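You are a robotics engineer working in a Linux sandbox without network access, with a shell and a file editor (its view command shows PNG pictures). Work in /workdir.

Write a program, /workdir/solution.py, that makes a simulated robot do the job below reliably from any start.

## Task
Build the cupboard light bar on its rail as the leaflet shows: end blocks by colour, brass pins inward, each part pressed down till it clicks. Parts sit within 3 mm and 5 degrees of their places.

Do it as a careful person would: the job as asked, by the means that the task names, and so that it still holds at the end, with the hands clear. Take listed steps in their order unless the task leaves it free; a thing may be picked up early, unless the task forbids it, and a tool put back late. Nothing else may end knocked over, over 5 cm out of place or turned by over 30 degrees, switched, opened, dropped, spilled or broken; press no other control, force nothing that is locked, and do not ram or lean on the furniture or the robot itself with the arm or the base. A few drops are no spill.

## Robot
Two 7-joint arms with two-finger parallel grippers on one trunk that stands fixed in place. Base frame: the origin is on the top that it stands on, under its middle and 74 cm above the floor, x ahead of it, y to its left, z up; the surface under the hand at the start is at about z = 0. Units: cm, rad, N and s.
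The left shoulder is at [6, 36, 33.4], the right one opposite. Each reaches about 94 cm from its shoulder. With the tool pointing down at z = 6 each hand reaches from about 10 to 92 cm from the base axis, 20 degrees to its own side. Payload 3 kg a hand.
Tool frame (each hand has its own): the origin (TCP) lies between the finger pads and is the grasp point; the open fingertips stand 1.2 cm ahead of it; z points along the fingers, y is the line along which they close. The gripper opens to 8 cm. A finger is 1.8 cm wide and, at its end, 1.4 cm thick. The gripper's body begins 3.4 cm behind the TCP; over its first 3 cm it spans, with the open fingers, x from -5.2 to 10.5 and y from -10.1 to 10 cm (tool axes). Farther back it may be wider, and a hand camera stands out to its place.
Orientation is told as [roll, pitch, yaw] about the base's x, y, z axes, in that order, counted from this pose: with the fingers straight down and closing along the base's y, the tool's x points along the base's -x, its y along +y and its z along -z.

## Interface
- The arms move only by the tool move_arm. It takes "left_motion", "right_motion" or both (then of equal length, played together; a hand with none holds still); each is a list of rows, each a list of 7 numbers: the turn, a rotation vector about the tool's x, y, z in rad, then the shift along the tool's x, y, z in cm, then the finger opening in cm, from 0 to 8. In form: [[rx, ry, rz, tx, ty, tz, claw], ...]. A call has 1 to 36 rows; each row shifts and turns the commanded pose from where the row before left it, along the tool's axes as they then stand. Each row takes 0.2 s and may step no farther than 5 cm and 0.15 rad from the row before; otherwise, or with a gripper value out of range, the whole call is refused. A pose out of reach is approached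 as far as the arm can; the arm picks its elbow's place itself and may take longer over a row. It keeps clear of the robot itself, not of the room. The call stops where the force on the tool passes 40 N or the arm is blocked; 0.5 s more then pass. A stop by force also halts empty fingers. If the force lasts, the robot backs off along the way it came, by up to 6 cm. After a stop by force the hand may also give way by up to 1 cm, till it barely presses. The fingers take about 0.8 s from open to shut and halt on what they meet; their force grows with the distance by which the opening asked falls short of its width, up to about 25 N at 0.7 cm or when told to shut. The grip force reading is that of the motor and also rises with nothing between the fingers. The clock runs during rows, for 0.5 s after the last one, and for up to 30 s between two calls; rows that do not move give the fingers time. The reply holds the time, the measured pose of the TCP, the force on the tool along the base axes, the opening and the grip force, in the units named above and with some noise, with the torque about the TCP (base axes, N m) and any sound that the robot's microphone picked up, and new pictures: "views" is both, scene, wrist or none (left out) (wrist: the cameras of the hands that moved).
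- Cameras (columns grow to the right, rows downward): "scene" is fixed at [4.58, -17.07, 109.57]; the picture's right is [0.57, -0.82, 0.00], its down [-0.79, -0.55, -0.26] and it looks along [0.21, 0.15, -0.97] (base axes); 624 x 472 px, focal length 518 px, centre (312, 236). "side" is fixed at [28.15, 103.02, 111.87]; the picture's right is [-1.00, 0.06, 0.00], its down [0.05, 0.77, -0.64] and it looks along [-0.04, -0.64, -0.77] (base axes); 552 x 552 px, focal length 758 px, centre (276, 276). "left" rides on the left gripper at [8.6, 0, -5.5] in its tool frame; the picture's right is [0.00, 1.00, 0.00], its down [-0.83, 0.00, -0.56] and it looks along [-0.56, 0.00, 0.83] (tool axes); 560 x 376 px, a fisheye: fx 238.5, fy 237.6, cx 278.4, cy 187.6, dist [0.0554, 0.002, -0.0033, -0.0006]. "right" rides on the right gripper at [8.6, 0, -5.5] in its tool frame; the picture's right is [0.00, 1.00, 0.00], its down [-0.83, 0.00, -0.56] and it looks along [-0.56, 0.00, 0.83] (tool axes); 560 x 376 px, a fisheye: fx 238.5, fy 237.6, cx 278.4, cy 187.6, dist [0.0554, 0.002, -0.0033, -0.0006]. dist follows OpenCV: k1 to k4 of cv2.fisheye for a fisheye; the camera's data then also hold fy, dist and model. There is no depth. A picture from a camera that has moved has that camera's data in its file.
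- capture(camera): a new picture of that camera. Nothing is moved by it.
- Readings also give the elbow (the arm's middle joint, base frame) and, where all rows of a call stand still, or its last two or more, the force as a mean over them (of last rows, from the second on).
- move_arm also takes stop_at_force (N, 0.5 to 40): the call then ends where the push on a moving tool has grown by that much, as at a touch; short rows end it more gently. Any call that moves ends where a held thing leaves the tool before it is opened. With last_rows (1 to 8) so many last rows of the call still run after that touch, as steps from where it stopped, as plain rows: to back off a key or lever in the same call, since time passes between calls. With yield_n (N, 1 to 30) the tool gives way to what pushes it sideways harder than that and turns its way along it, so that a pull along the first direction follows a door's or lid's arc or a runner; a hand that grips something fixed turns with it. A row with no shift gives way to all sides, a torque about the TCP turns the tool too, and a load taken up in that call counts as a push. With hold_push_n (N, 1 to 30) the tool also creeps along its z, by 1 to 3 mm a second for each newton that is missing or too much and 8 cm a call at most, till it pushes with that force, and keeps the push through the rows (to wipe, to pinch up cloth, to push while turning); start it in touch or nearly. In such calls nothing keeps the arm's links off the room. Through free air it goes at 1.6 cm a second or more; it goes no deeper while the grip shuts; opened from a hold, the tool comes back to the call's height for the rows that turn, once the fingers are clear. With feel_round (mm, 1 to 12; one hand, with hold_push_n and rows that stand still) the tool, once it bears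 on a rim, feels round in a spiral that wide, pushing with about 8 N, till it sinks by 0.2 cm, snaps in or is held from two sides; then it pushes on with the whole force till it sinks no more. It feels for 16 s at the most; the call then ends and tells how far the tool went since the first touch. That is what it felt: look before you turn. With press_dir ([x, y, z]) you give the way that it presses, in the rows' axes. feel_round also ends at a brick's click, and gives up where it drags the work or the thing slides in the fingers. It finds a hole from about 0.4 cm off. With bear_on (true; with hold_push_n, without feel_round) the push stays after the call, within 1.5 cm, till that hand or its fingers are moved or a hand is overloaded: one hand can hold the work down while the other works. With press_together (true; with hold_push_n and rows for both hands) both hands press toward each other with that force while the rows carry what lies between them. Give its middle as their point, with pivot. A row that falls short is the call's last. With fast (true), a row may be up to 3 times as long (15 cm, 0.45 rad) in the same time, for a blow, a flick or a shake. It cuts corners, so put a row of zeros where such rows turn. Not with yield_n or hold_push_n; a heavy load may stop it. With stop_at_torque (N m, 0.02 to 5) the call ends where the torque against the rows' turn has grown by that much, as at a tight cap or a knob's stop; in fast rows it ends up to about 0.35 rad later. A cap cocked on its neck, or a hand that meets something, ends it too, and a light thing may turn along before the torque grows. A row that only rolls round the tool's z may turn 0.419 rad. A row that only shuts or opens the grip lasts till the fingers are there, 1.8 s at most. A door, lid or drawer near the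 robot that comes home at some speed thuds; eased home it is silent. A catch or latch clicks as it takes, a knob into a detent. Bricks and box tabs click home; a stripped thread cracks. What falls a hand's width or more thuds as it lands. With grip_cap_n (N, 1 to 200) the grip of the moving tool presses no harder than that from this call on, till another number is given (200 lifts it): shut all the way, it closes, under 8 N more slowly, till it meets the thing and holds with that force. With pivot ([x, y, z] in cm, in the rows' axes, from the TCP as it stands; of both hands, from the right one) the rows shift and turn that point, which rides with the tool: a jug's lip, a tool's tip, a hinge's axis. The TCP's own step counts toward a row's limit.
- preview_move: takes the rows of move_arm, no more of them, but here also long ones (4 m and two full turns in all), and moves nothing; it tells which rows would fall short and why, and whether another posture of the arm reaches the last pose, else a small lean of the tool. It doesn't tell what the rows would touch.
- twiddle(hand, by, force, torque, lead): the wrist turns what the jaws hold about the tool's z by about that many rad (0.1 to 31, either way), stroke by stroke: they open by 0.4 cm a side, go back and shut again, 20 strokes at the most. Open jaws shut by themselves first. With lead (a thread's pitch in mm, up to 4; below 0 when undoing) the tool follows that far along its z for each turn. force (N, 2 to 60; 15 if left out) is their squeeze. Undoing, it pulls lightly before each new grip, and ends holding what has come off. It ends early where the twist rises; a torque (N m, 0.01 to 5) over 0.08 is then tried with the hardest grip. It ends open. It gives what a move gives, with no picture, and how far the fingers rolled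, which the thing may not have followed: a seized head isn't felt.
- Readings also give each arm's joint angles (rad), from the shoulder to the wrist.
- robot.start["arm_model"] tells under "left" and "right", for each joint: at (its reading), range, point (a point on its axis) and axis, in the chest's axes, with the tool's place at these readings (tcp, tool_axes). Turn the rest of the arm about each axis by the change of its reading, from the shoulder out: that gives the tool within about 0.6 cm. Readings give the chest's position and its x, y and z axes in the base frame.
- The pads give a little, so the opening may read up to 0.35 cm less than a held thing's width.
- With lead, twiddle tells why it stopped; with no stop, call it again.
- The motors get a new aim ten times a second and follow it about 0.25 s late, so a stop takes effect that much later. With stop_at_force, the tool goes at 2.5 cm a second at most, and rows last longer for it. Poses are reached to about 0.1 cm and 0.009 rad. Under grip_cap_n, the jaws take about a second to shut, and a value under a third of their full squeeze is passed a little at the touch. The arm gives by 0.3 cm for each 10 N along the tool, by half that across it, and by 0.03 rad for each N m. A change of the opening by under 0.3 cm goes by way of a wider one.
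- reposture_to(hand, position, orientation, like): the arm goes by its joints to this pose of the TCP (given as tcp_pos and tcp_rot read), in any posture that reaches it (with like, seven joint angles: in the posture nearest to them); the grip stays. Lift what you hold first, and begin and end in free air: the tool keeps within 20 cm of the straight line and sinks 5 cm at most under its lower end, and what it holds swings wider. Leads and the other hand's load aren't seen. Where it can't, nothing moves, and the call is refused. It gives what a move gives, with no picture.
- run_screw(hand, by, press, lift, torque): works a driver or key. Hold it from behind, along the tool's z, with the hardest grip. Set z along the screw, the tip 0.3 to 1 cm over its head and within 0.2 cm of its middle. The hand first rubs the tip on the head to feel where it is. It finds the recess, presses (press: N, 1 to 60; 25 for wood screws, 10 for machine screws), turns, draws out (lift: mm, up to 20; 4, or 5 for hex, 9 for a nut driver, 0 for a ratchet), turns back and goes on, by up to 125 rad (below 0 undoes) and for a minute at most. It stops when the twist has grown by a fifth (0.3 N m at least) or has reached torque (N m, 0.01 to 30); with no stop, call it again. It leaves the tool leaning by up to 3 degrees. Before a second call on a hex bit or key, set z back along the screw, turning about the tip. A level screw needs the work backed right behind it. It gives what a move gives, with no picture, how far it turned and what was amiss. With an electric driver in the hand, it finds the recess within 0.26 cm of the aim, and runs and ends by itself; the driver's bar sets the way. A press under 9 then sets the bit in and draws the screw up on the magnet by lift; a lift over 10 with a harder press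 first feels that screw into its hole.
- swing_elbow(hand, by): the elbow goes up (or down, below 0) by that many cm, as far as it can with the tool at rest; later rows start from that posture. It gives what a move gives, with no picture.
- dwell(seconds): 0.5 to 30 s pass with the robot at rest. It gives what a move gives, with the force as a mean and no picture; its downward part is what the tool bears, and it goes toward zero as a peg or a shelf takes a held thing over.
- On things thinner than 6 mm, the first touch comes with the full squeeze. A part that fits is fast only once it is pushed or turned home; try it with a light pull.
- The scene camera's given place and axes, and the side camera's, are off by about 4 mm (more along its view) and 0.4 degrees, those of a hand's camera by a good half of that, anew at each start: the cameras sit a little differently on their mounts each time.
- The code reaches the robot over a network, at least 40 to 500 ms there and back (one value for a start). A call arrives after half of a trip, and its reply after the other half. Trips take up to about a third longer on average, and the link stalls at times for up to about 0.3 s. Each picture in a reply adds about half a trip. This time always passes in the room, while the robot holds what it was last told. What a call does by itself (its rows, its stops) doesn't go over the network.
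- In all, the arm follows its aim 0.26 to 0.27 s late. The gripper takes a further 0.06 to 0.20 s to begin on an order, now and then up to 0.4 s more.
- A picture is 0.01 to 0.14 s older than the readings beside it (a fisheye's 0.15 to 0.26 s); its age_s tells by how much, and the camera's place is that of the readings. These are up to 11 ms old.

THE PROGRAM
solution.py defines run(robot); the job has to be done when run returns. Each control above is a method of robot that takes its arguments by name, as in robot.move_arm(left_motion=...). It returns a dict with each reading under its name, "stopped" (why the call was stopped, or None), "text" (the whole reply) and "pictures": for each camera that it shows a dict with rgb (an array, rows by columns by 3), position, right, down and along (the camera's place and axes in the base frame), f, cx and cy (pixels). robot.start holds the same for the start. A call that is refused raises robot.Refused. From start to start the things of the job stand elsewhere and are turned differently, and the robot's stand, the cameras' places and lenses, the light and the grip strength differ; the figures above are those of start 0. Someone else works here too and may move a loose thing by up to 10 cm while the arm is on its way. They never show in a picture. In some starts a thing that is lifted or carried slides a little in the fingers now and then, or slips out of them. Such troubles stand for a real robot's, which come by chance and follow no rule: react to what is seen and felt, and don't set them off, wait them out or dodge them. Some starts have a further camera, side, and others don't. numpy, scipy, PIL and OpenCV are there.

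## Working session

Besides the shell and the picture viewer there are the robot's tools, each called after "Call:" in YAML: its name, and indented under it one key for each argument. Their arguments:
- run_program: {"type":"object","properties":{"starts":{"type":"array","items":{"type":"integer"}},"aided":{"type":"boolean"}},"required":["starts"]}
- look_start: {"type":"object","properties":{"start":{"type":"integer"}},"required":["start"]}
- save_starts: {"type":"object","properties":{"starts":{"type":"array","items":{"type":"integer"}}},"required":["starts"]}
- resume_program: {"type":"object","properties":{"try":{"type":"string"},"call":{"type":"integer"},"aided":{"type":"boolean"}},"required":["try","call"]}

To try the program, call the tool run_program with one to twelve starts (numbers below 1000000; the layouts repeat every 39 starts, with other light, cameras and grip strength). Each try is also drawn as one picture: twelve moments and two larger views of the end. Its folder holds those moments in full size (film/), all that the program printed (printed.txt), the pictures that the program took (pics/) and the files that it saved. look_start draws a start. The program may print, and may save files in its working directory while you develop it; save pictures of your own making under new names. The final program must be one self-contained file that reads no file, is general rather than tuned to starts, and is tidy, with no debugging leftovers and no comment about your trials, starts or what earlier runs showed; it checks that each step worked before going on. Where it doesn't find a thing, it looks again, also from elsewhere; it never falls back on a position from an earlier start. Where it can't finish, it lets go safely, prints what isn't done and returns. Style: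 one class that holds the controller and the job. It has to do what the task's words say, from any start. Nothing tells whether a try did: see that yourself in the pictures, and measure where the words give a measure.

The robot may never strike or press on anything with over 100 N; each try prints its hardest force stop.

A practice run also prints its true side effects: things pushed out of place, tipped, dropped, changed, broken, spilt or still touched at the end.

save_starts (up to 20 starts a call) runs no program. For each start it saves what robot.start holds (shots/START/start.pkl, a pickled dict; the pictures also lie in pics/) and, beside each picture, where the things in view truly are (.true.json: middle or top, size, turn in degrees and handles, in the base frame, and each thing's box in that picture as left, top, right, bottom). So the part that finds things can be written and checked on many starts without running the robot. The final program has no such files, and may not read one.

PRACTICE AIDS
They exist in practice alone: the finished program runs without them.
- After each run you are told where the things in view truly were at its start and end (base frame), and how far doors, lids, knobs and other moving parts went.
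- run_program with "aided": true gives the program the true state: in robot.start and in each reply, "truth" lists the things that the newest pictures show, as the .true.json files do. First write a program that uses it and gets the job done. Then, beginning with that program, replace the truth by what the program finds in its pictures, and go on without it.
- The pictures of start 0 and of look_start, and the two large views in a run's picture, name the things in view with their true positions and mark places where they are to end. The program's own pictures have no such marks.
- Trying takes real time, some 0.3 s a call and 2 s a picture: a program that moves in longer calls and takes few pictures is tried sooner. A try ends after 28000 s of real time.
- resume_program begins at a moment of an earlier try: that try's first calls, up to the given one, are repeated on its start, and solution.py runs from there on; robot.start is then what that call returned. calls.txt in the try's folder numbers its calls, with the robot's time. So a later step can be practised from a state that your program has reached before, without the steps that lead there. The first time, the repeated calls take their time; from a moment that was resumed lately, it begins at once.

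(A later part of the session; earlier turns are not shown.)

```bash
cd /workdir; ls; ls dev; wc -l dev/*.py; cat dev/build.py; cat dev/motion.py
```

```text
dev
pics
runs
shots
solution.py
start0
a.png
b.png
base.py
build.py
cal2.py
cal3.py
cal4.py
cal5.py
cal6.py
cal7.py
calib.py
dbg.py
exp3.py
gaps.py
h_fine.py
h_survey.py
job.py
kin.py
motion.py
plan.py
pull.py
replay.py
scenes0.png
scenes18.png
scenes27.png
scenes36.png
scenes9.png
sight.py
sol_v1_debug.py
tclose.py
toss.py
tplan.py
tsight.py
ttumb.py
util.py
vis.py
z1.py
z2.py
z3.py
z4.py
z5.py
z6.py
zclose.py
zlooks.py
zover.py
zview.py
    42 dev/base.py
    21 dev/build.py
    29 dev/cal2.py
    31 dev/cal3.py
    18 dev/cal4.py
    24 dev/cal5.py
    30 dev/cal6.py
    22 dev/cal7.py
    53 dev/calib.py
    48 dev/dbg.py
   110 dev/exp3.py
    12 dev/gaps.py
    28 dev/h_fine.py
    31 dev/h_survey.py
   250 dev/job.py
    23 dev/kin.py
   350 dev/motion.py
   296 dev/plan.py
    19 dev/pull.py
    19 dev/replay.py
   498 dev/sight.py
  1157 dev/sol_v1_debug.py
    40 dev/tclose.py
    45 dev/toss.py
    56 dev/tplan.py
    32 dev/tsight.py
     9 dev/ttumb.py
    58 dev/util.py
   118 dev/vis.py
    17 dev/z1.py
    31 dev/z2.py
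    25 dev/z3.py
     7 dev/z4.py
     3 dev/z5.py
    10 dev/z6.py
    10 dev/zclose.py
    11 dev/zlooks.py
     9 dev/zover.py
     8 dev/zview.py
  3600 total
"""Merges the mixins into one class; with 'final', strips the debug hooks."""
import re,sys
final='final' in sys.argv
heads,inits,bodies=[],[],[]
for name in ('motion','sight','plan','job'):
    s=open(f'/workdir/dev/{name}.py').read().split('#--\n')[-1]
    head,body=re.split(r'^class .*:\n',s,flags=re.M)
    m=re.match(r'    def __init__\(self, robot\):\n((?:        .*\n)+)\n',body)
    inits.append(m.group(1).replace('        super().__init__(robot)\n','')); bodies.append(body[m.end():].rstrip()+'\n'); heads.append(head)
consts,funcs=[],[]
for h in heads:
    i=h.find('\ndef '); consts.append((h if i<0 else h[:i]).strip()); funcs+=[h[i:].strip()] if i>=0 else []
titles=['Arms','Sight','Planning','The job']
out='\n\n'.join(consts)+'\n\n\n'+'\n\n\n'.join(funcs)+'\n\n\nclass LightBar:\n    """Builds the cupboard light bar on its rail."""\n\n    def __init__(self, robot):\n'+''.join(inits)+''.join(f'\n    # {t}\n\n{b}' for t,b in zip(titles,bodies))
out=out.replace('def debug(*args):\n    pass\n\n\n','')
if final: out=re.sub(r'^ *debug\(.*\n','',out,flags=re.M).replace('Refused as error:','Refused:')
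else: out+=open('/workdir/dev/dbg.py').read()
out+='\n\ndef run(robot):\n    LightBar(robot).run()\n'
if not final:
    for extra in [a for a in sys.argv[1:] if a.endswith('.py')]: out+=open(extra).read()
open('/workdir/solution.py','w').write(out); compile(out,'s','exec'); print(len(out.split('\n')),'lines')
from itertools import chain, islice, product
from types import SimpleNamespace

import cv2
import numpy as np
from scipy import ndimage
from scipy.spatial.transform import Rotation

HANDS = ('left', 'right')
SIDE = {'left': 1, 'right': -1}
DOWN = np.diag([-1., 1., -1., 1.])
CAMERA = np.array([8.6, 0, -5.5])
CLUTTER_HEIGHT = 29.0
CELL = 0.5

HAND_BALLS = np.array(
    [(0, y, -5.5, 2.2) for y in np.linspace(-8.1, 8.1, 7)]
    + [(0, y, -8.7, 2.7) for y in np.linspace(-7.5, 7.5, 5)]
    + [(x, y, -4.2, 0.85) for x in (-1.2, 1.2) for y in (-9.5, 9.5)]
    + [(-3.7, 0, -5.5, 2.0), (-3.7, 0, -7.2, 2.0), (9, 0, -6.2, 2.1), (5.5, 0, -8, 1.2),
       (0, -5.3, -13, 3.6), (0, 0, -13, 4.5), (0, 0, -19, 4.6), (0, 0, -25, 4.6)])
FINGER_BALLS = np.array([(-0.3, 0.7, 0.5, 0.75), (0.3, 0.7, 0.5, 0.75), (0, 0.8, -0.7, 1.0), (0, 1.5, -2.3, 1.2)])
WRIST_BALLS = np.array([(0, -6, -7, 5), (0, 6, -7, 5), (8, 0, -6, 3), (0, -2, -14, 6), (0, 0, -20, 5), (0, 0, -25, 5)])
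# Between which two joints, how far along, how far aside along the sixth joint's axis, and the radius.
ARM_BALLS = ((1, 2, 0.5, 0, 7), (1, 2, 1, 0, 7), (3, 3, 0, 0, 7.5), (3, 4, 0.3, 0, 7), (3, 4, 0.55, 0, 6),
             (3, 4, 0.78, 4, 5), (4, 4, 0, 0, 6), (4, 4, 0, 6.5, 4))
POSTURES = np.array([(0, 0.3, 0, 2.3, 0, 0.6)] + [np.multiply(q, (s, 1, s, 1, s, 1)) for s in (1, -1) for q in (
    (0.6, 0.5, -0.6, 2.3, 0.4, 0.6), (1.2, 0.9, -1.1, 2.4, 0.9, 0.9), (1.4, 1.3, -1.4, 2.5, 1.3, 1.2))])


def pose(x=0., y=0., z=0., roll=0., pitch=0., yaw=0.):
    values = np.stack(np.broadcast_arrays(x, y, z, roll, pitch, yaw), -1).astype(float)
    out = np.zeros(values.shape[:-1] + (4, 4))
    out[..., :3, :3] = Rotation.from_euler('xyz', values[..., 3:].reshape(-1, 3)).as_matrix().reshape(out[..., :3, :3].shape)
    out[..., :3, 3], out[..., 3, 3] = values[..., :3], 1
    return out


def apply(frame, points):
    return points @ np.swapaxes(frame[..., :3, :3], -1, -2) + frame[..., None, :3, 3]


def heading(frame):
    return np.arctan2(frame[..., 1, 0], frame[..., 0, 0])


def wrap(angle):
    return (angle + np.pi) % (2 * np.pi) - np.pi


def raised(frame, by):
    return pose(z=by) @ frame


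def require(condition, otherwise):
    if not condition:
        raise RuntimeError(otherwise)


def debug(*args):
    pass


class Motion:
    def __init__(self, robot):
        self.robot = robot
        self.reply = robot.start
        self.arms = {hand: self.read_arm(hand) for hand in HANDS}
        for hand, arm in self.arms.items():
            arm.rest = self.postures(hand, (pose(30, 50 * SIDE[hand], 55) @ DOWN)[None])[0][0]
        self.aim = {hand: self.tool(hand) for hand in HANDS}
        self.opening = {hand: 8.0 for hand in HANDS}
        self.busy = None
        self.wall = 60.0
        self.field = None
        self.clicks = 0
        self.clicked = False

    def read_arm(self, hand):
        model = self.reply['arm_model'][hand]
        chest = pose(*self.reply['chest position'])
        chest[:3, :3] = np.transpose(self.reply['chest axes'])
        tool = pose(*model['tcp'])
        tool[:3, :3] = np.transpose(model['tool_axes'])
        axes = np.array(model['axis']) @ chest[:3, :3].T
        axes /= np.linalg.norm(axes, axis=1, keepdims=True)
        low, high = np.transpose(model['range'])
        return SimpleNamespace(at=np.array(model['at']), low=low, high=high, axes=axes,
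                               points=apply(chest, np.array(model['point'])), tool=chest @ tool)

    def tool(self, hand):
        return pose(*self.reply[hand + '_tcp_pos'], *self.reply[hand + '_tcp_rot']) @ DOWN

    def joints(self, hand):
        return np.array(self.reply[hand + '_joint angles'])

    def forward(self, hand, q):
        arm = self.arms[hand]
        frame = np.tile(np.eye(4), (len(q), 1, 1))
        points, axes = [], []
        for point, axis, angle in zip(arm.points, arm.axes, (q - arm.at).T):
            points.append(frame[:, :3, :3] @ point + frame[:, :3, 3])
            axes.append(frame[:, :3, :3] @ axis)
            step = np.tile(np.eye(4), (len(q), 1, 1))
            step[:, :3, :3] = Rotation.from_rotvec(angle[:, None] * axis).as_matrix()
            step[:, :3, 3] = point - step[:, :3, :3] @ point
            frame = frame @ step
        return frame @ arm.tool, np.stack(points, 1), np.stack(axes, 1)

    def inverse(self, hand, q, goal, steps):
        arm = self.arms[hand]
        for step in range(steps + 1):
            tool, points, axes = self.forward(hand, q)
            turn = Rotation.from_matrix(goal[..., :3, :3] @ tool[:, :3, :3].transpose(0, 2, 1)).as_rotvec()
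            error = np.hstack([(goal[..., :3, 3] - tool[:, :3, 3]) / 30, turn])
            if step == steps:
                return q, np.linalg.norm(error, axis=1) < 0.004
            jacobian = np.dstack([np.cross(axes, tool[:, None, :3, 3] - points) / 30, axes])
            change = (jacobian @ np.linalg.solve(jacobian.transpose(0, 2, 1) @ jacobian + 1e-4 * np.eye(6), error[..., None]))[..., 0]
            change /= np.maximum(1, abs(change).max(1, keepdims=True) / 0.4)
            q = np.clip(q + change, arm.low + 0.02, arm.high - 0.02)

    def postures(self, hand, goals):
        arm = self.arms[hand]
        goals = np.repeat(goals, len(POSTURES), 0)
        bearing = np.arctan2(*(goals[:, 1::-1, 3] - arm.points[0, 1::-1]).T)
        middle = (arm.low[6] + arm.high[6]) / 2
        q = np.zeros((len(goals), 7))
        q[:, :6] = np.tile(POSTURES, (len(goals) // len(POSTURES), 1))
        q[:, 0] += bearing * arm.axes[0, 2]
        tool, _, axes = self.forward(hand, q)
        q[:, 6] = middle + wrap((heading(goals @ DOWN) - heading(tool @ DOWN)) * np.sign(axes[:, 6, 2]) - middle)
        return self.inverse(hand, np.clip(q, arm.low, arm.high), goals, 14)

    def follow(self, hand, q, path):
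        track, good = [], True
        for index in range(path.shape[-3]):
            q, reached = self.inverse(hand, q, path[..., index, :, :], 3)
            track.append(q)
            good = good & reached
        return np.stack(track, 1), good

    def strain(self, hand, q):
        arm = self.arms[hand]
        margin = np.minimum(q - arm.low, arm.high - q)
        margin[..., 3] = np.minimum(margin[..., 3] * 2, q[..., 3] - 0.55)
        twist = 0.3 * abs(q[..., 4]) + 0.8 * q[..., 2] ** 2 + 5 * np.maximum(0, abs(q[..., 2]) - 1.6)
        return 2 * (np.maximum(0, 0.35 - margin).max(-1) / 0.25) ** 2 + 4 * np.maximum(0, q[..., 3] - 2.7) + twist

    def hand_balls(self, tool, opening):
        balls = np.vstack([FINGER_BALLS, FINGER_BALLS * (1, -1, 1, 1), HAND_BALLS])
        slide = np.outer(np.repeat((0.5, -0.5, 0), (len(FINGER_BALLS), len(FINGER_BALLS), len(HAND_BALLS))), (0, 1, 0))
        return apply(tool, balls[:, :3] + np.multiply.outer(opening, slide)), balls[:, 3]

    def arm_balls(self, hand, q):
        tool, points, axes = self.forward(hand, q)
        centres = np.stack([points[:, a] * (1 - s) + points[:, b] * s + axes[:, 5] * aside for a, b, s, aside, _ in ARM_BALLS], 1)
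        shoulder = points[:, 1:2] + (0, 0, 1.5) + axes[:, 1:2] * ((-6.1,), (6.1,))
        return (np.concatenate([shoulder, centres, apply(tool, WRIST_BALLS[:, :3])], 1),
                np.r_[8.6, 8.6, [ball[-1] for ball in ARM_BALLS], WRIST_BALLS[:, 3]])

    def room_gap(self, points):
        if self.field is None:
            gap = points[..., 2] - CLUTTER_HEIGHT
        else:
            cells = np.moveaxis((points - self.corner) / CELL, -1, 0)
            gap = ndimage.map_coordinates(self.field, cells, order=1, mode='nearest')
            gap = np.maximum(gap, points[..., 2] - CLUTTER_HEIGHT)
        return np.minimum(gap, self.wall - points[..., 0])

    def body_gap(self, points):
        x, y, z = np.moveaxis(points, -1, 0)
        gaps = [np.hypot(x, y) - 3.8, np.maximum(np.maximum(x - 7.8, abs(y) - 3.2), z - 5)]
        for arm in self.arms.values():
            bx, by, bz = arm.points[0]
            gaps += [np.hypot(np.hypot(x - bx, y - by), np.maximum(0, z - top)) - radius for top, radius in ((12.5, 10.4), (bz, 7))]
        return np.min(gaps, 0)

    def hand_gaps(self, tool, opening):
        centres, radii = self.hand_balls(tool, opening)
        return (self.room_gap(centres) - radii).min(-1), (self.body_gap(centres) - radii).min(-1)

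    def gaps(self, hand, q, opening, with_hand=True):
        """How far the arm in these postures keeps from the room, and from the robot with its other arm at rest."""
        flat, other = q.reshape(-1, 7), HANDS[hand == 'left']
        room, body = self.hand_gaps(self.forward(hand, flat)[0], opening) if with_hand else (np.inf, np.inf)
        centres, radii = self.arm_balls(hand, flat)
        links, fore = slice(2, 10), slice(6, 10)
        room = np.minimum(room, (np.minimum(self.room_gap(centres[:, links]), centres[:, links, 2]) - radii[links]).min(-1))
        body = np.minimum(body, (self.body_gap(centres[:, fore]) - radii[fore]).min(-1))
        body = np.minimum(body, (np.linalg.norm(centres[..., :2], axis=-1) - 3.8 - radii)[:, links].min(-1))
        apart = np.linalg.norm(centres[:, :, None] - self.arm_balls(other, self.arms[other].rest[None])[0], axis=-1) - radii - radii[:, None]
        return room.reshape(q.shape[:-1]), np.minimum(body, apart.min((1, 2))).reshape(q.shape[:-1])

    def rows(self, hand, path, step, turn_step=0.14):
        rows, now = [], self.aim[hand]
        for goal in path:
            turn = Rotation.from_matrix(now[:3, :3].T @ goal[:3, :3]).as_rotvec()
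            shift = goal[:3, 3] - now[:3, 3]
            count = int(max(np.linalg.norm(shift) / step, np.linalg.norm(turn) / turn_step)) + 1
            for index in range(count):
                axes = now[:3, :3] @ Rotation.from_rotvec(turn * index / count).as_matrix()
                rows.append([*(turn / count).tolist(), *(shift @ axes / count).tolist(), self.opening[hand]])
            now = goal
        return rows

    def listen(self, reply):
        """A part snaps as it clicks in and pops as it comes loose again."""
        sounds = str(reply.get('heard'))
        self.clicks += sounds.count('snap') - sounds.count('pop')
        if 'snap' in sounds or 'pop' in sounds:
            self.clicked = sounds.rfind('snap') > sounds.rfind('pop')
        debug(self, reply)

    def note(self, reply):
        self.reply = reply
        self.listen(reply)

    def move(self, hand, path, step=4.0, rest=0, **options):
        """Takes the tool through these poses on straight lines; tells whether it got to the last."""
        rows = self.rows(hand, path, step) + [[0.] * 6 + [self.opening[hand]]] * rest
        for first in range(0, len(rows), 36):
            self.note(self.robot.move_arm(**{hand + '_motion': rows[first:first + 36]}, views='none', **options))
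            if self.reply['stopped'] or 'out of reach' in self.reply['text']:
                self.aim[hand] = self.tool(hand)
                return False
        self.aim[hand] = path[-1] if len(path) else self.aim[hand]
        return True

    def set_fingers(self, hand, opening):
        self.opening[hand] = float(min(opening, 8))
        self.move(hand, [], rest=2)

    def feel_for_seat(self, hand):
        """Pushes straight down and feels round in a small spiral till what the hand holds sinks in."""
        self.move(hand, [], rest=3, hold_push_n=20, feel_round=4, press_dir=(-self.aim[hand][2, :3]).tolist())
        self.aim[hand] = self.tool(hand)

    def can_follow(self, hand, path):
        rows = self.rows(hand, path, np.inf, np.inf)
        return 'fall short' not in self.robot.preview_move(**{hand + '_motion': rows})['text']

    def reposture(self, hand, goal, like):
        angles = Rotation.from_matrix((goal @ DOWN)[:3, :3]).as_euler('xyz')
        try:
            self.note(self.robot.reposture_to(hand=hand, position=goal[:3, 3].tolist(), orientation=angles.tolist(), like=like.tolist()))
        except self.robot.Refused as error:
            debug(self, error)
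            return False
        self.aim[hand] = self.tool(hand) if self.reply['stopped'] else goal
        return True

    def glide(self, hand, path):
        """Like move, for an empty hand in free air, but only if the arm can follow."""
        arrived = self.can_follow(hand, path) and self.move(hand, path)
        require(not self.reply.get('stopped'), 'the arm was stopped on its way')
        return arrived

    def swing(self, hand, q):
        """Goes to a posture on a straight line of the joints; tells whether the arm could."""
        line = self.forward(hand, np.linspace(self.joints(hand), q, 16))[0]
        if not self.reposture(hand, line[-1], q):
            return self.glide(hand, line[1:])
        require(not self.reply['stopped'], 'the arm was stopped on its way')
        return True

    def settle(self, hand, goal):
        """A short, exact step; going by the joints leaves less offset than going by rows."""
        if self.reposture(hand, goal, self.inverse(hand, self.joints(hand)[None], goal, 5)[0][0]):
            return
        self.move(hand, [goal], step=1, rest=2)
        for _ in range(3):
            self.move(hand, [pose(*0.7 * (goal - self.tool(hand))[:3, 3]) @ self.aim[hand]])

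    def rises(self, hand, q, room):
        """This posture and those straight above it to which the hand can rise with so much room, and their heights."""
        tool = self.forward(hand, q[None])[0][0]
        stops, lifts = [q], [0]
        for lift in np.subtract((12, 22, CLUTTER_HEIGHT + 7, CLUTTER_HEIGHT + 16), tool[2, 3]):
            if lift > 2:
                track, good = self.follow(hand, stops[-1][None], raised(tool, np.linspace(lifts[-1], lift, 6)))
                if not good[0] or self.gaps(hand, track, self.opening[hand])[0].min() < room:
                    break
                stops.append(track[0, -1])
                lifts.append(lift)
        return np.array(stops), np.array(lifts)

    def way(self, hand, start, goal):
        """A clear way between two postures: straight up by so much, by the joints through these stops, and straight down."""
        room, body = (gap.min() - 0.3 for gap in self.gaps(hand, np.stack([start, goal]), self.opening[hand]))

        def price(sources, targets):
            line = np.linspace(sources[:, None], targets, 30, axis=2)
            free, apart = (gap.min(-1) for gap in self.gaps(hand, line, self.opening[hand]))
            free = np.minimum(free, self.forward(hand, line.reshape(-1, 7))[0][:, 2, 3].reshape(line.shape[:3]).min(-1) - 4)
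            cost = 20 * np.maximum(0, 3 - free) + 20 * np.maximum(0, -apart) + abs(line[:, :, 0] - line[:, :, -1]).max(-1) / 4
            return np.where((free > min(room, 1)) & (apart > min(body, 0) - 1), cost, np.inf)

        (ups, up), (downs, down) = self.rises(hand, start, min(room, 0.3)), self.rises(hand, goal, min(room, 0.3))
        vias = self.arms[hand].rest + np.outer((0, -0.6, -1.2, 0.6), np.eye(7)[0]) * SIDE[hand] * self.arms[hand].axes[0, 2]
        vias[:, 6] = (start[6] + goal[6]) / 2
        cost = np.dstack([price(ups, downs), price(ups, vias)[:, None] + price(downs, vias) + 1.5]) + (up[:, None, None] + down[:, None]) / 30
        if np.isfinite(cost.min()):
            first, last, via = np.unravel_index(cost.argmin(), cost.shape)
            return up[first], [*vias[max(via - 1, 0):via], downs[last]], down[last]

    def travel(self, hand, goal):
        """Takes an empty hand to a posture, over all that stands in the way; tells whether there was a way."""
        if self.busy not in (None, hand):
            self.park(self.busy)
        way = self.way(hand, self.joints(hand), goal)
        debug(self, 'way', hand, goal, way)
        if not way:
            return False
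        up, stops, down = way
        self.busy = hand
        return ((not up or self.move(hand, [raised(self.aim[hand], up)])) and all(self.swing(hand, q) for q in stops)
                and (not down or self.glide(hand, [raised(self.aim[hand], -down)])))

    def park(self, hand):
        self.busy = hand
        if not self.travel(hand, self.arms[hand].rest):
            self.move(hand, [raised(self.aim[hand], max(0, CLUTTER_HEIGHT + 12 - self.aim[hand][2, 3]))])
            self.swing(hand, self.arms[hand].rest)
        self.busy = None

    def vantage(self, x, y, z, facing, price):
        """The hand and the posture that put a camera, looking down, at the best of these points; None if there are none."""
        goals = pose(x, y, z, pitch=-0.35, yaw=facing) @ DOWN @ pose(*-CAMERA)
        best = (np.inf,)
        for hand in HANDS:
            q, good = self.postures(hand, goals)
            room, body = self.gaps(hand, q, 8)
            cost = price + np.maximum(0, -goals[:, 1, 3] * SIDE[hand]) / 5 - SIDE[hand] * np.clip(y[0], -20, 20) / 20
            cost = np.repeat(cost, len(POSTURES)) + self.strain(hand, q)
            cost[~good | (room < 2.5) | (body < 2)] = np.inf
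            if cost.min() < best[0]:
                best = (cost.min(), hand, q[cost.argmin()])
        return best[1:] or None

    def overview(self, x, y, z, facing):
        """A vantage at or near this point."""
        turn, dx, dy = np.array(list(product((0, 0.8, -0.8, 1.6, -1.6), (0, 5, 10), (0, 6, -6)))).T
        return self.vantage(x + dx * np.sign(35 - x), y + dy, z, facing + turn, 2 * abs(turn) + np.hypot(dx, dy) / 3)

    def close_up(self, spot, facing):
        """A vantage from which a spot is seen from near by, about in this direction."""
        turn, back, height = np.array(list(product((0, 0.35, -0.35, 0.7, -0.7), (0.45, 0.15, 0.7), (18, 24, 30)))).T
        x, y = spot[:2, None] - back * height * [np.cos(facing + turn), np.sin(facing + turn)]
        return self.vantage(x, y, height, facing + turn, 4 * abs(turn) + 8 * abs(back - 0.45) + height / 2)
```

```bash
cd /workdir/dev; cat plan.py
```

```text
from sight import *
#--
GRIP_DEPTH = {'cover': 1.3, 'rail': 1.0}
PLAY = 0.9
CARRY_HEIGHT = 4.1
LOOK_HEIGHT = 5.5
PITCHES = (0, 0.25, -0.2, 0.5, 0.7, -0.38, 0.85)
ROLLS = (0, 0.15, -0.15, 0.3, -0.3, 0.45, -0.45, 0.62, -0.62)
# The price of a part's coming to rest on its +x, +y, +z, -x, -y or -z face.
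RESTING = (14, 12, 26, 14, 12, 0)
MOUNTING, LAYING, SLIDING = range(3)


def shortfall(gap, least, wanted):
    """The price of a clearance: nothing from the wanted one up, endless below the least."""
    return np.where(gap < least, np.inf, 6 * (np.maximum(0, wanted - gap) / (wanted - least)) ** 2)


def cheapest(cost, count):
    order = np.argsort(cost)[:count]
    return order[np.isfinite(cost[order])]


def leaning(pitch, roll, yaw):
    """A tool that points down but for these turns; the pitch is about the line along which the fingers close."""
    return pose(roll=roll, yaw=yaw) @ pose(pitch=pitch) @ DOWN


def lean_of(tool):
    return Rotation.from_matrix((tool @ DOWN)[:3, :3]).as_euler('yxz')


def fingertips(tools, openings):
    """The outer corners of the fingertips."""
    corners = np.array(list(product((-0.9, 0.9), (-1, 1), (1.2,))))
    return apply(tools, corners + np.multiply.outer(np.asarray(openings) / 2 + 0.4, corners * (0, 1, 0)))


class Plan(Sight):
    def __init__(self, robot):
        super().__init__(robot)
        self.shunned = []

    def corners(self, kind):
        return np.array([corner for box in self.shapes[kind][1] for corner in product(*np.transpose(box))])

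    def pinches(self, thing, awkward):
        """Ways to take a thing as it lies: the tool's poses, the openings to come with, the least widths and the prices."""
        half, axes = np.multiply(SIZE[thing.kind], (1, 1, 0.5)), thing.pose[:3, :3].T
        corners, ways = apply(thing.pose, self.corners(thing.kind)), []
        free = awkward and thing is not self.rail
        flip, slide, pitch, roll = np.array(list(product(
            (0, np.pi), (0, 1, -1, 2, -2)[:5 if awkward else 3], PITCHES[:7 if free else 4], ROLLS[:(3 if lies_flat(thing) else 7) if free else 1]))).T
        for across in range(3) if free else (1,):
            if half[across] < 3.6 and abs(axes[across, 2]) < 0.87:
                along, up = sorted(np.delete(range(3), across), key=lambda axis: abs(axes[axis, 2]))
                yaw = np.arctan2(-axes[across, 0], axes[across, 1]) + flip
                tools = leaning(pitch, roll, yaw)
                closing = tools[:, :3, 1]
                low, high = (closing @ corners.T).min(1), (closing @ corners.T).max(1)
                opening = high - low + 2 * BEVEL + PLAY
                spot = middle(thing) + np.outer(slide * min(0.3 * half[along], 5), axes[along])
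                edge = spot[:, 2] + half[up] * abs(axes[up, 2]) - half[across] * abs(axes[across, 2])
                tips = edge - GRIP_DEPTH.get(thing.kind, 0.8) - abs(roll) * (opening + 1.4)
                spot[:, 2] = np.maximum(tips, 0.2) - fingertips(tools, opening)[..., 2].min(1)
                aside = ((low + high) / 2 - (spot * closing).sum(1)) / np.cos(roll) ** 2
                tools[:, :3, 3] = spot + aside[:, None] * closing * (1, 1, 0)
                askew = np.arccos(np.minimum(abs(closing @ axes[across]), 1))
                price = 1.2 * abs(slide) + 7 * abs(pitch) + 15 * abs(roll) + 15 * askew + 2 * (across == 0)
                width = np.full(len(tools), 2 * (half[across] if lies_flat(thing) else half.min()))
                ways.append([column[opening <= 8] for column in (tools, opening, width, price)])
        return [np.concatenate(column) for column in zip(*ways)]

    def pokes(self, thing):
        """Like pinches, for setting the closed fingertips on top of a thing."""
        yaw, slide, pitch = np.array(list(product(np.arange(12) * np.pi / 6, (0, 1, -1), PITCHES))).T
        tools = leaning(pitch, 0, heading(thing.pose) + yaw)
        tips = apply(tools, np.outer(-0.9 * np.sign(pitch), (1, 0, 0))[:, None] * (-1, 0, 0) + (0, 0, 1.2))[:, 0]
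        top = abs(thing.pose[2, 1:3]) @ np.multiply(SIZE[thing.kind][1:], (1, 0.5))
        tools[:, :3, 3] = middle(thing) + np.outer(slide * 0.5 * SIZE[thing.kind][0], thing.pose[:3, 0]) + (0, 0, top) - tips
        return tools, 0 * yaw, 0 * yaw, 3 * abs(slide) + 6 * abs(pitch)

    def landings(self, kind, grips, openings):
        """For each grip, the part's best pose above a spot of the table at which to let go, so that it gets
        onto its foot or nearer to that, and the price."""
        pitch, roll = np.array(list(product(PITCHES, ROLLS))).T
        tools = leaning(pitch, roll, 0)
        frames = tools @ np.linalg.inv(grips)[:, None]
        length, width, height = SIZE[kind]
        weight = height * (0.65 if kind == 'cover' else 0.5)
        toward = np.maximum(0, np.dstack([-frames[..., 2, :3], frames[..., 2, :3]]) / (length, width, height - weight, length, width, weight)) ** 6
        centres, radii = self.hand_balls(tools, 0)
        hand = np.minimum((centres[:, 8:, 2] - radii[8:]).min(1) - 0.8, fingertips(tools, openings[:, None])[..., 2].min(-1) - 0.15)
        part = apply(frames, self.corners(kind))[..., 2].min(-1) - BEVEL
        price = toward @ RESTING / toward.sum(-1) + 10 * np.arccos(np.clip(frames[..., 2, 2], -1, 1)) + 8 * np.maximum(0, part - hand)
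        price += 5 * abs(roll) + 4 * abs(pitch)
        best = np.arange(len(grips)), price.argmin(1)
        frames = pose(z=-np.minimum(part, hand)[best], yaw=-heading(frames[best])) @ frames[best]
        frames[:, :2, 3] = -frames[:, :2, 2] * height / 2
        return frames, price[best]

    def stance_cost(self, tools, openings, things):
        """The price of the room that the hand has in these poses, among these things and all that stands about."""
        centres, radii = self.hand_balls(tools, openings)
        room, body = self.hand_gaps(tools, openings)
        gap = np.full(room.shape, 9.)
        for thing in things:
            near = self.box_gap(thing, tools[..., :3, 3]) < 15
            gap[near] = np.minimum(gap[near], (self.box_gap(thing, centres[near]) - radii).min(-1))
        table = (centres[..., 8:, 2] - radii[8:]).min(-1)
        return shortfall(room, 0.3, 3) + shortfall(body, 0.1, 2) + shortfall(gap, -0.1, 0.6) + shortfall(table, 0.4, 1.5)

    def posture_cost(self, hand, q):
        room, body = self.gaps(hand, q, 4, with_hand=False)
        return self.strain(hand, q) + shortfall(room, 0.2, 2) + shortfall(body, -0.3, 1.5)

    def reach_cost(self, hand, tools):
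        q, good = self.postures(hand, tools)
        cost = np.where(good, self.posture_cost(hand, q), np.inf).reshape(len(tools), -1).min(1)
        return cost + np.maximum(0, -tools[:, 1, 3] * SIDE[hand] - 8) / 20

    def blind_cost(self, tools):
        """Along a bare stretch of the rail the camera finds nothing to measure from."""
        marks = np.array([-23, 23] + [part.place[0, 3] for part in self.seated])
        camera = (np.linalg.inv(self.rail.pose) @ tools @ np.r_[CAMERA, 1])[..., 0]
        return 5.0 * (abs(camera[..., None] - marks).min(-1) > 5)

    def pairings(self, hand, thing, goals, prices, purpose):
        """Grips and goals for a thing, priced by the two ends of the way alone."""
        poked = purpose == SLIDING and thing is not self.rail
        picks, openings, widths, cost = self.pokes(thing) if poked else self.pinches(thing, purpose != MOUNTING)
        grips = np.linalg.inv(thing.pose) @ picks
        tilts, price = self.landings(thing.kind, grips, openings) if purpose == LAYING else (np.tile(np.eye(4), (len(grips), 1, 1)), 0)
        cost = cost + price + self.stance_cost(picks, openings, self.things(thing))
        cost += sum(6 * (np.linalg.norm(picks - pick, axis=(1, 2)) < 2) for other, pick in self.shunned if other == hand)
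        chosen = cheapest(cost, 200)
        cost[chosen] += self.reach_cost(hand, picks[chosen]) if len(chosen) else 0
        around = [other for other in (self.loose if purpose == MOUNTING else self.things()) if other is not thing]
        for index in chosen[cheapest(cost[chosen], 14)]:
            drops = goals @ tilts[index] @ grips[index]
            total = cost[index] + prices + np.linalg.norm((drops - picks[index])[:, :2, 3], axis=-1) / 30 + 0.7 * (hand != self.busy)
            total += self.stance_cost(drops, openings[index], around) + (self.blind_cost(drops) if purpose == MOUNTING else 0)
            for goal in cheapest(total, 6):
                yield SimpleNamespace(cost=total[goal], purpose=purpose, hand=hand, thing=thing, pick=picks[index], drop=drops[goal],
                                      held=np.linalg.inv(grips[index]), opening=openings[index], width=widths[index])

    def routes(self, plan):
        """The plan with its best way from the pick to the drop, once for either sense of the turn."""
        along = np.linspace(0, 1, 28)
        start, goal = plan.pick @ plan.held, plan.drop @ plan.held
        line = start[:3, 3] + along[:, None] * (goal - start)[:3, 3]
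        slid = plan.purpose == SLIDING
        bulge, delay, extra = np.array([(0, 0, 0.)] if slid else list(product((0, 3, -3, 7, -7, 13), (0, 0.25), (0, 7)))).T[..., None]
        swell = np.minimum(1, 5 * np.minimum(along, 1 - along))
        turn = wrap(lean_of(plan.drop) - lean_of(plan.pick))
        for change in (turn, turn - (0, 0, 2 * np.pi * np.sign(turn[2]))):
            if abs(change[2]) > (1 if slid else 5):
                continue
            frames = leaning(*np.moveaxis(lean_of(plan.pick) + ramp(along, delay, 1 - delay)[..., None] * change, -1, 0)) @ plan.held
            frames[..., :3, 3] = 0
            lowest = apply(frames, outline(plan.thing.kind))[..., 2].min(-1)
            frames = pose(line[:, 0] + bulge * swell, line[:, 1], line[:, 2] if slid else CARRY_HEIGHT - lowest + extra * swell) @ frames
            tools = frames @ np.linalg.inv(plan.held)
            room, body = (gap.min(-1) for gap in self.hand_gaps(tools, plan.opening))
            if not slid:
                room = np.minimum(room, self.room_gap(apply(frames, outline(plan.thing.kind))).min((1, 2)))
            over_rail = (abs(apply(np.linalg.inv(self.rail.pose), frames[..., :3, 3])[..., 1]) < 4).mean(1) * np.linalg.norm(line[-1] - line[0])
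            cost = shortfall(room, 0.3, 2.5) + shortfall(body, 0.1, 1.5) + (abs(bulge) / 10 + extra / 2 + delay / 2)[:, 0] + over_rail / 10
            if np.isfinite(cost.min()):
                yield SimpleNamespace(**{**vars(plan), 'route': tools[cost.argmin()], 'cost': plan.cost + cost.min() + abs(change[2]) / 3})

    def with_postures(self, hand, plans):
        """Completes plans by the posture in which the arm best follows their way; drops those that it can't follow."""
        paths = np.array([[raised(plan.pick, LOOK_HEIGHT), plan.pick, *plan.route, plan.drop] for plan in plans])
        starts, costs = [], []
        for sense in (1, -1):
            q, good = self.postures(hand, paths[:, ::sense][:, 0])
            start, cost = np.zeros_like(q), np.full(len(q), np.inf)
            if good.any():
                track, followed = self.follow(hand, q[good], np.repeat(paths[:, ::sense], len(POSTURES), 0)[good])
                start[good], cost[good] = track[:, ::sense][:, 0], np.where(followed, self.posture_cost(hand, track).max(1), np.inf)
            starts.append(start.reshape(len(plans), -1, 7))
            costs.append(cost.reshape(len(plans), -1))
        for plan, start, cost in zip(plans, np.hstack(starts), np.hstack(costs)):
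            if np.isfinite(cost.min()):
                plan.posture, plan.cost = start[cost.argmin()], plan.cost + cost.min() - plan.reach
                yield plan

    def plans(self, purpose, offers):
        """Plans that take a thing to a goal, the cheapest first; each offer has a thing, its goals and their prices."""
        queue, ready = [], []
        for hand in HANDS:
            pairings = sorted((plan for offer in offers for plan in self.pairings(hand, *offer, purpose)), key=lambda plan: plan.cost)[:120]
            for plan, reach in zip(pairings, self.reach_cost(hand, np.array([plan.drop for plan in pairings])) if pairings else ()):
                plan.reach, plan.cost = reach / 2, plan.cost + reach
                queue += [plan] * bool(np.isfinite(reach))
        queue = sorted(queue, key=lambda plan: plan.cost)[:96]
        while queue:
            batch, queue = [routed for plan in queue[:12] for routed in self.routes(plan)], queue[12:]
            for hand in {plan.hand for plan in batch}:
                ready += self.with_postures(hand, [plan for plan in batch if plan.hand == hand])
            ready.sort(key=lambda plan: plan.cost)
            while ready and (not queue or ready[0].cost < queue[0].cost + 3):
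                yield ready.pop(0)

    def free_places(self, kind):
        places = [pose(u, 0, z, yaw=yaw) for u, z, yaw in PLACES[kind]]
        return [place for place in places if not any(part.kind == kind and abs(part.place[0, 3] - place[0, 3]) < 1 for part in self.seated)]

    def leeway(self, place):
        """The way along the rail (1, -1 or 0) in which a part that comes down between the lamps has no neighbour."""
        apart = np.array([place[0, 3] - part.place[0, 3] for part in self.seated if part.kind == 'lamp'])
        return np.sign(apart[(abs(apart) > 6) & (abs(apart) < 11)]).sum()

    def best_places(self, part):
        """The free places in which this part has least often failed to click, either way round where that is allowed."""
        places = self.free_places(part.kind)
        tries = [part.refusals.count(round(place[0, 3])) for place in places]
        return np.array([place @ pose(yaw=flip) for place, count in zip(places, tries) if count == min(tries)
                         for flip in (0, np.pi)[:1 if 'block' in part.kind else 2]])

    def mounting_plans(self, parts):
        offers = []
        for part in parts:
            places = self.best_places(part)
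            offers.append((part, self.rail.pose @ places, np.array([2.0 * (part.kind == 'lamp' and not self.leeway(place)) for place in places])))
        return self.plans(MOUNTING, offers)

    def onward(self, plan):
        """The plan that takes a held part on to the next place worth trying; None if this arm can't."""
        hand, options = plan.hand, []
        for drop in self.rail.pose @ self.best_places(plan.thing) @ np.linalg.inv(plan.held):
            cost = self.stance_cost(drop[None], plan.opening, [other for other in self.loose if other is not plan.thing])[0]
            for option in self.routes(SimpleNamespace(**{**vars(plan), 'pick': self.aim[hand], 'drop': drop, 'cost': cost})):
                track, followed = self.follow(hand, self.joints(hand)[None], np.array([*option.route, drop]))
                option.cost += self.posture_cost(hand, track).max() if followed[0] else np.inf
                options.append(option)
        best = min(options, key=lambda option: option.cost, default=None)
        return best if best and best.cost < 14 and self.can_follow(hand, [*best.route, best.drop]) else None

    def crowding(self, frames):
        """The price of lying near the arms' bases, where the elbows are cramped."""
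        return sum(np.maximum(0, 32 - np.linalg.norm(frames[:, :2, 3] - arm.points[0, :2], axis=1)) / 3 for arm in self.arms.values())

    def laying_plans(self, parts, rail):
        """Plans that lay a part on a free spot of the table, clear of the rail also in this pose, where it is easy to take."""
        kind = parts[0].kind
        x, y, yaw = np.meshgrid(np.arange(14, self.wall - 15, 2.), self.rail.pose[1, 3] + np.arange(-36, 37, 2.), np.arange(8) * np.pi / 4)
        spots = pose(x.ravel(), y.ravel(), yaw=yaw.ravel())
        rims = apply(spots, outline(kind) * (1, 1, 0) + (0, 0, 0.6))
        gaps = np.min([self.box_gap(thing, rims) for thing in self.things() + [rail]] + [self.room_gap(rims) - 1], (0, 2))
        spots, gaps = spots[gaps > 2.3], gaps[gaps > 2.3]
        prices = np.minimum(self.stance_cost(spots[:, None] @ pose(z=2, yaw=np.array([0, np.pi])) @ DOWN, 5, self.things()), 8).sum(1)
        targets = np.array([(rail.pose @ place)[:2, 3] for place in self.free_places(kind)])
        prices += self.crowding(spots) + np.linalg.norm(spots[:, None, :2, 3] - targets, axis=-1).min(1) / 10
        prices += 0 if lies_flat(parts[0]) else 2 * np.maximum(0, 5 - gaps)
        best = cheapest(prices, 120)
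        return self.plans(LAYING, [(part, spots[best], prices[best]) for part in parts])

    def sliding_plans(self, parts):
        """Plans that slide a part under the closed fingertips to where it can be taken."""
        turn, far = np.array(list(product(np.arange(16) * np.pi / 8, (3, 5.5, 8)))).T
        steps = pose(*np.multiply.outer(far * [np.cos(turn), np.sin(turn)], np.linspace(0, 1, 9)))
        offers = []
        for part in parts:
            rims = apply(steps @ part.pose, outline(part.kind))
            gaps = np.min([self.box_gap(thing, rims) for thing in self.things(part)] + [self.room_gap(rims), self.body_gap(rims)], (0, 3))
            shifts = steps[(gaps > np.minimum(gaps[:, :1], 0.5) - 0.05).all(1), -1]
            picks, openings, _, price = self.pinches(part, not lies_flat(part))
            easy = cheapest(price, 40)
            if len(shifts):
                tools = shifts[:, None] @ picks[easy]
                cost = price[easy] - price.min() + self.stance_cost(tools, openings[easy], self.things(part))
                tools = tools[np.arange(len(tools)), cost.argmin(1)]
                cost = cost.min(1) + np.min([self.reach_cost(hand, tools) for hand in HANDS], 0)
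                offers.append((part, shifts @ part.pose, (6 if lies_flat(part) else 40) + np.minimum(cost, 20) / 2 + self.crowding(shifts @ part.pose) / 2))
        return self.plans(SLIDING, offers)

    def rail_cost(self, frames):
        """For poses of the rail, the price of the room that the hand has at the tightest of the places still free."""
        grips = pose(z=2, yaw=np.array([0, np.pi])) @ DOWN
        places = np.array([place for kind in PLACES for place in self.free_places(kind)])
        room, body = self.hand_gaps(frames[:, None, None] @ places[:, None] @ grips, 4)
        tight = (np.maximum(0, 2 - room) + np.maximum(0, 2 - body)).min(2).max(1)
        rims = apply(frames, outline('rail'))
        return tight + 3 * np.maximum(0, 1.5 - np.minimum(self.room_gap(rims), self.body_gap(rims)).min(1))

    def better_rail_pose(self):
        """Where to draw the rail to if it lies too near the robot or the clutter for the hand; None if it lies well."""
        now = self.rail_cost(self.rail.pose[None])[0]
        if now < 1.2:
            return None
        shifts = np.array([shift for shift in product(np.arange(-4.4, 4.5, 0.8), np.arange(-3, 3.1, 1.5), np.arange(-0.3, 0.31, 0.05)) if np.hypot(*shift[:2]) < 4.5])
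        frames = pose(*(self.rail.pose[:2, 3] + shifts[:, :2]).T, yaw=heading(self.rail.pose) + shifts[:, 2])
        cost = self.rail_cost(frames) + np.hypot(*shifts[:, :2].T) / 15 + abs(shifts[:, 2])
        return frames[cost.argmin()] if cost.min() < now - 0.4 else None
```

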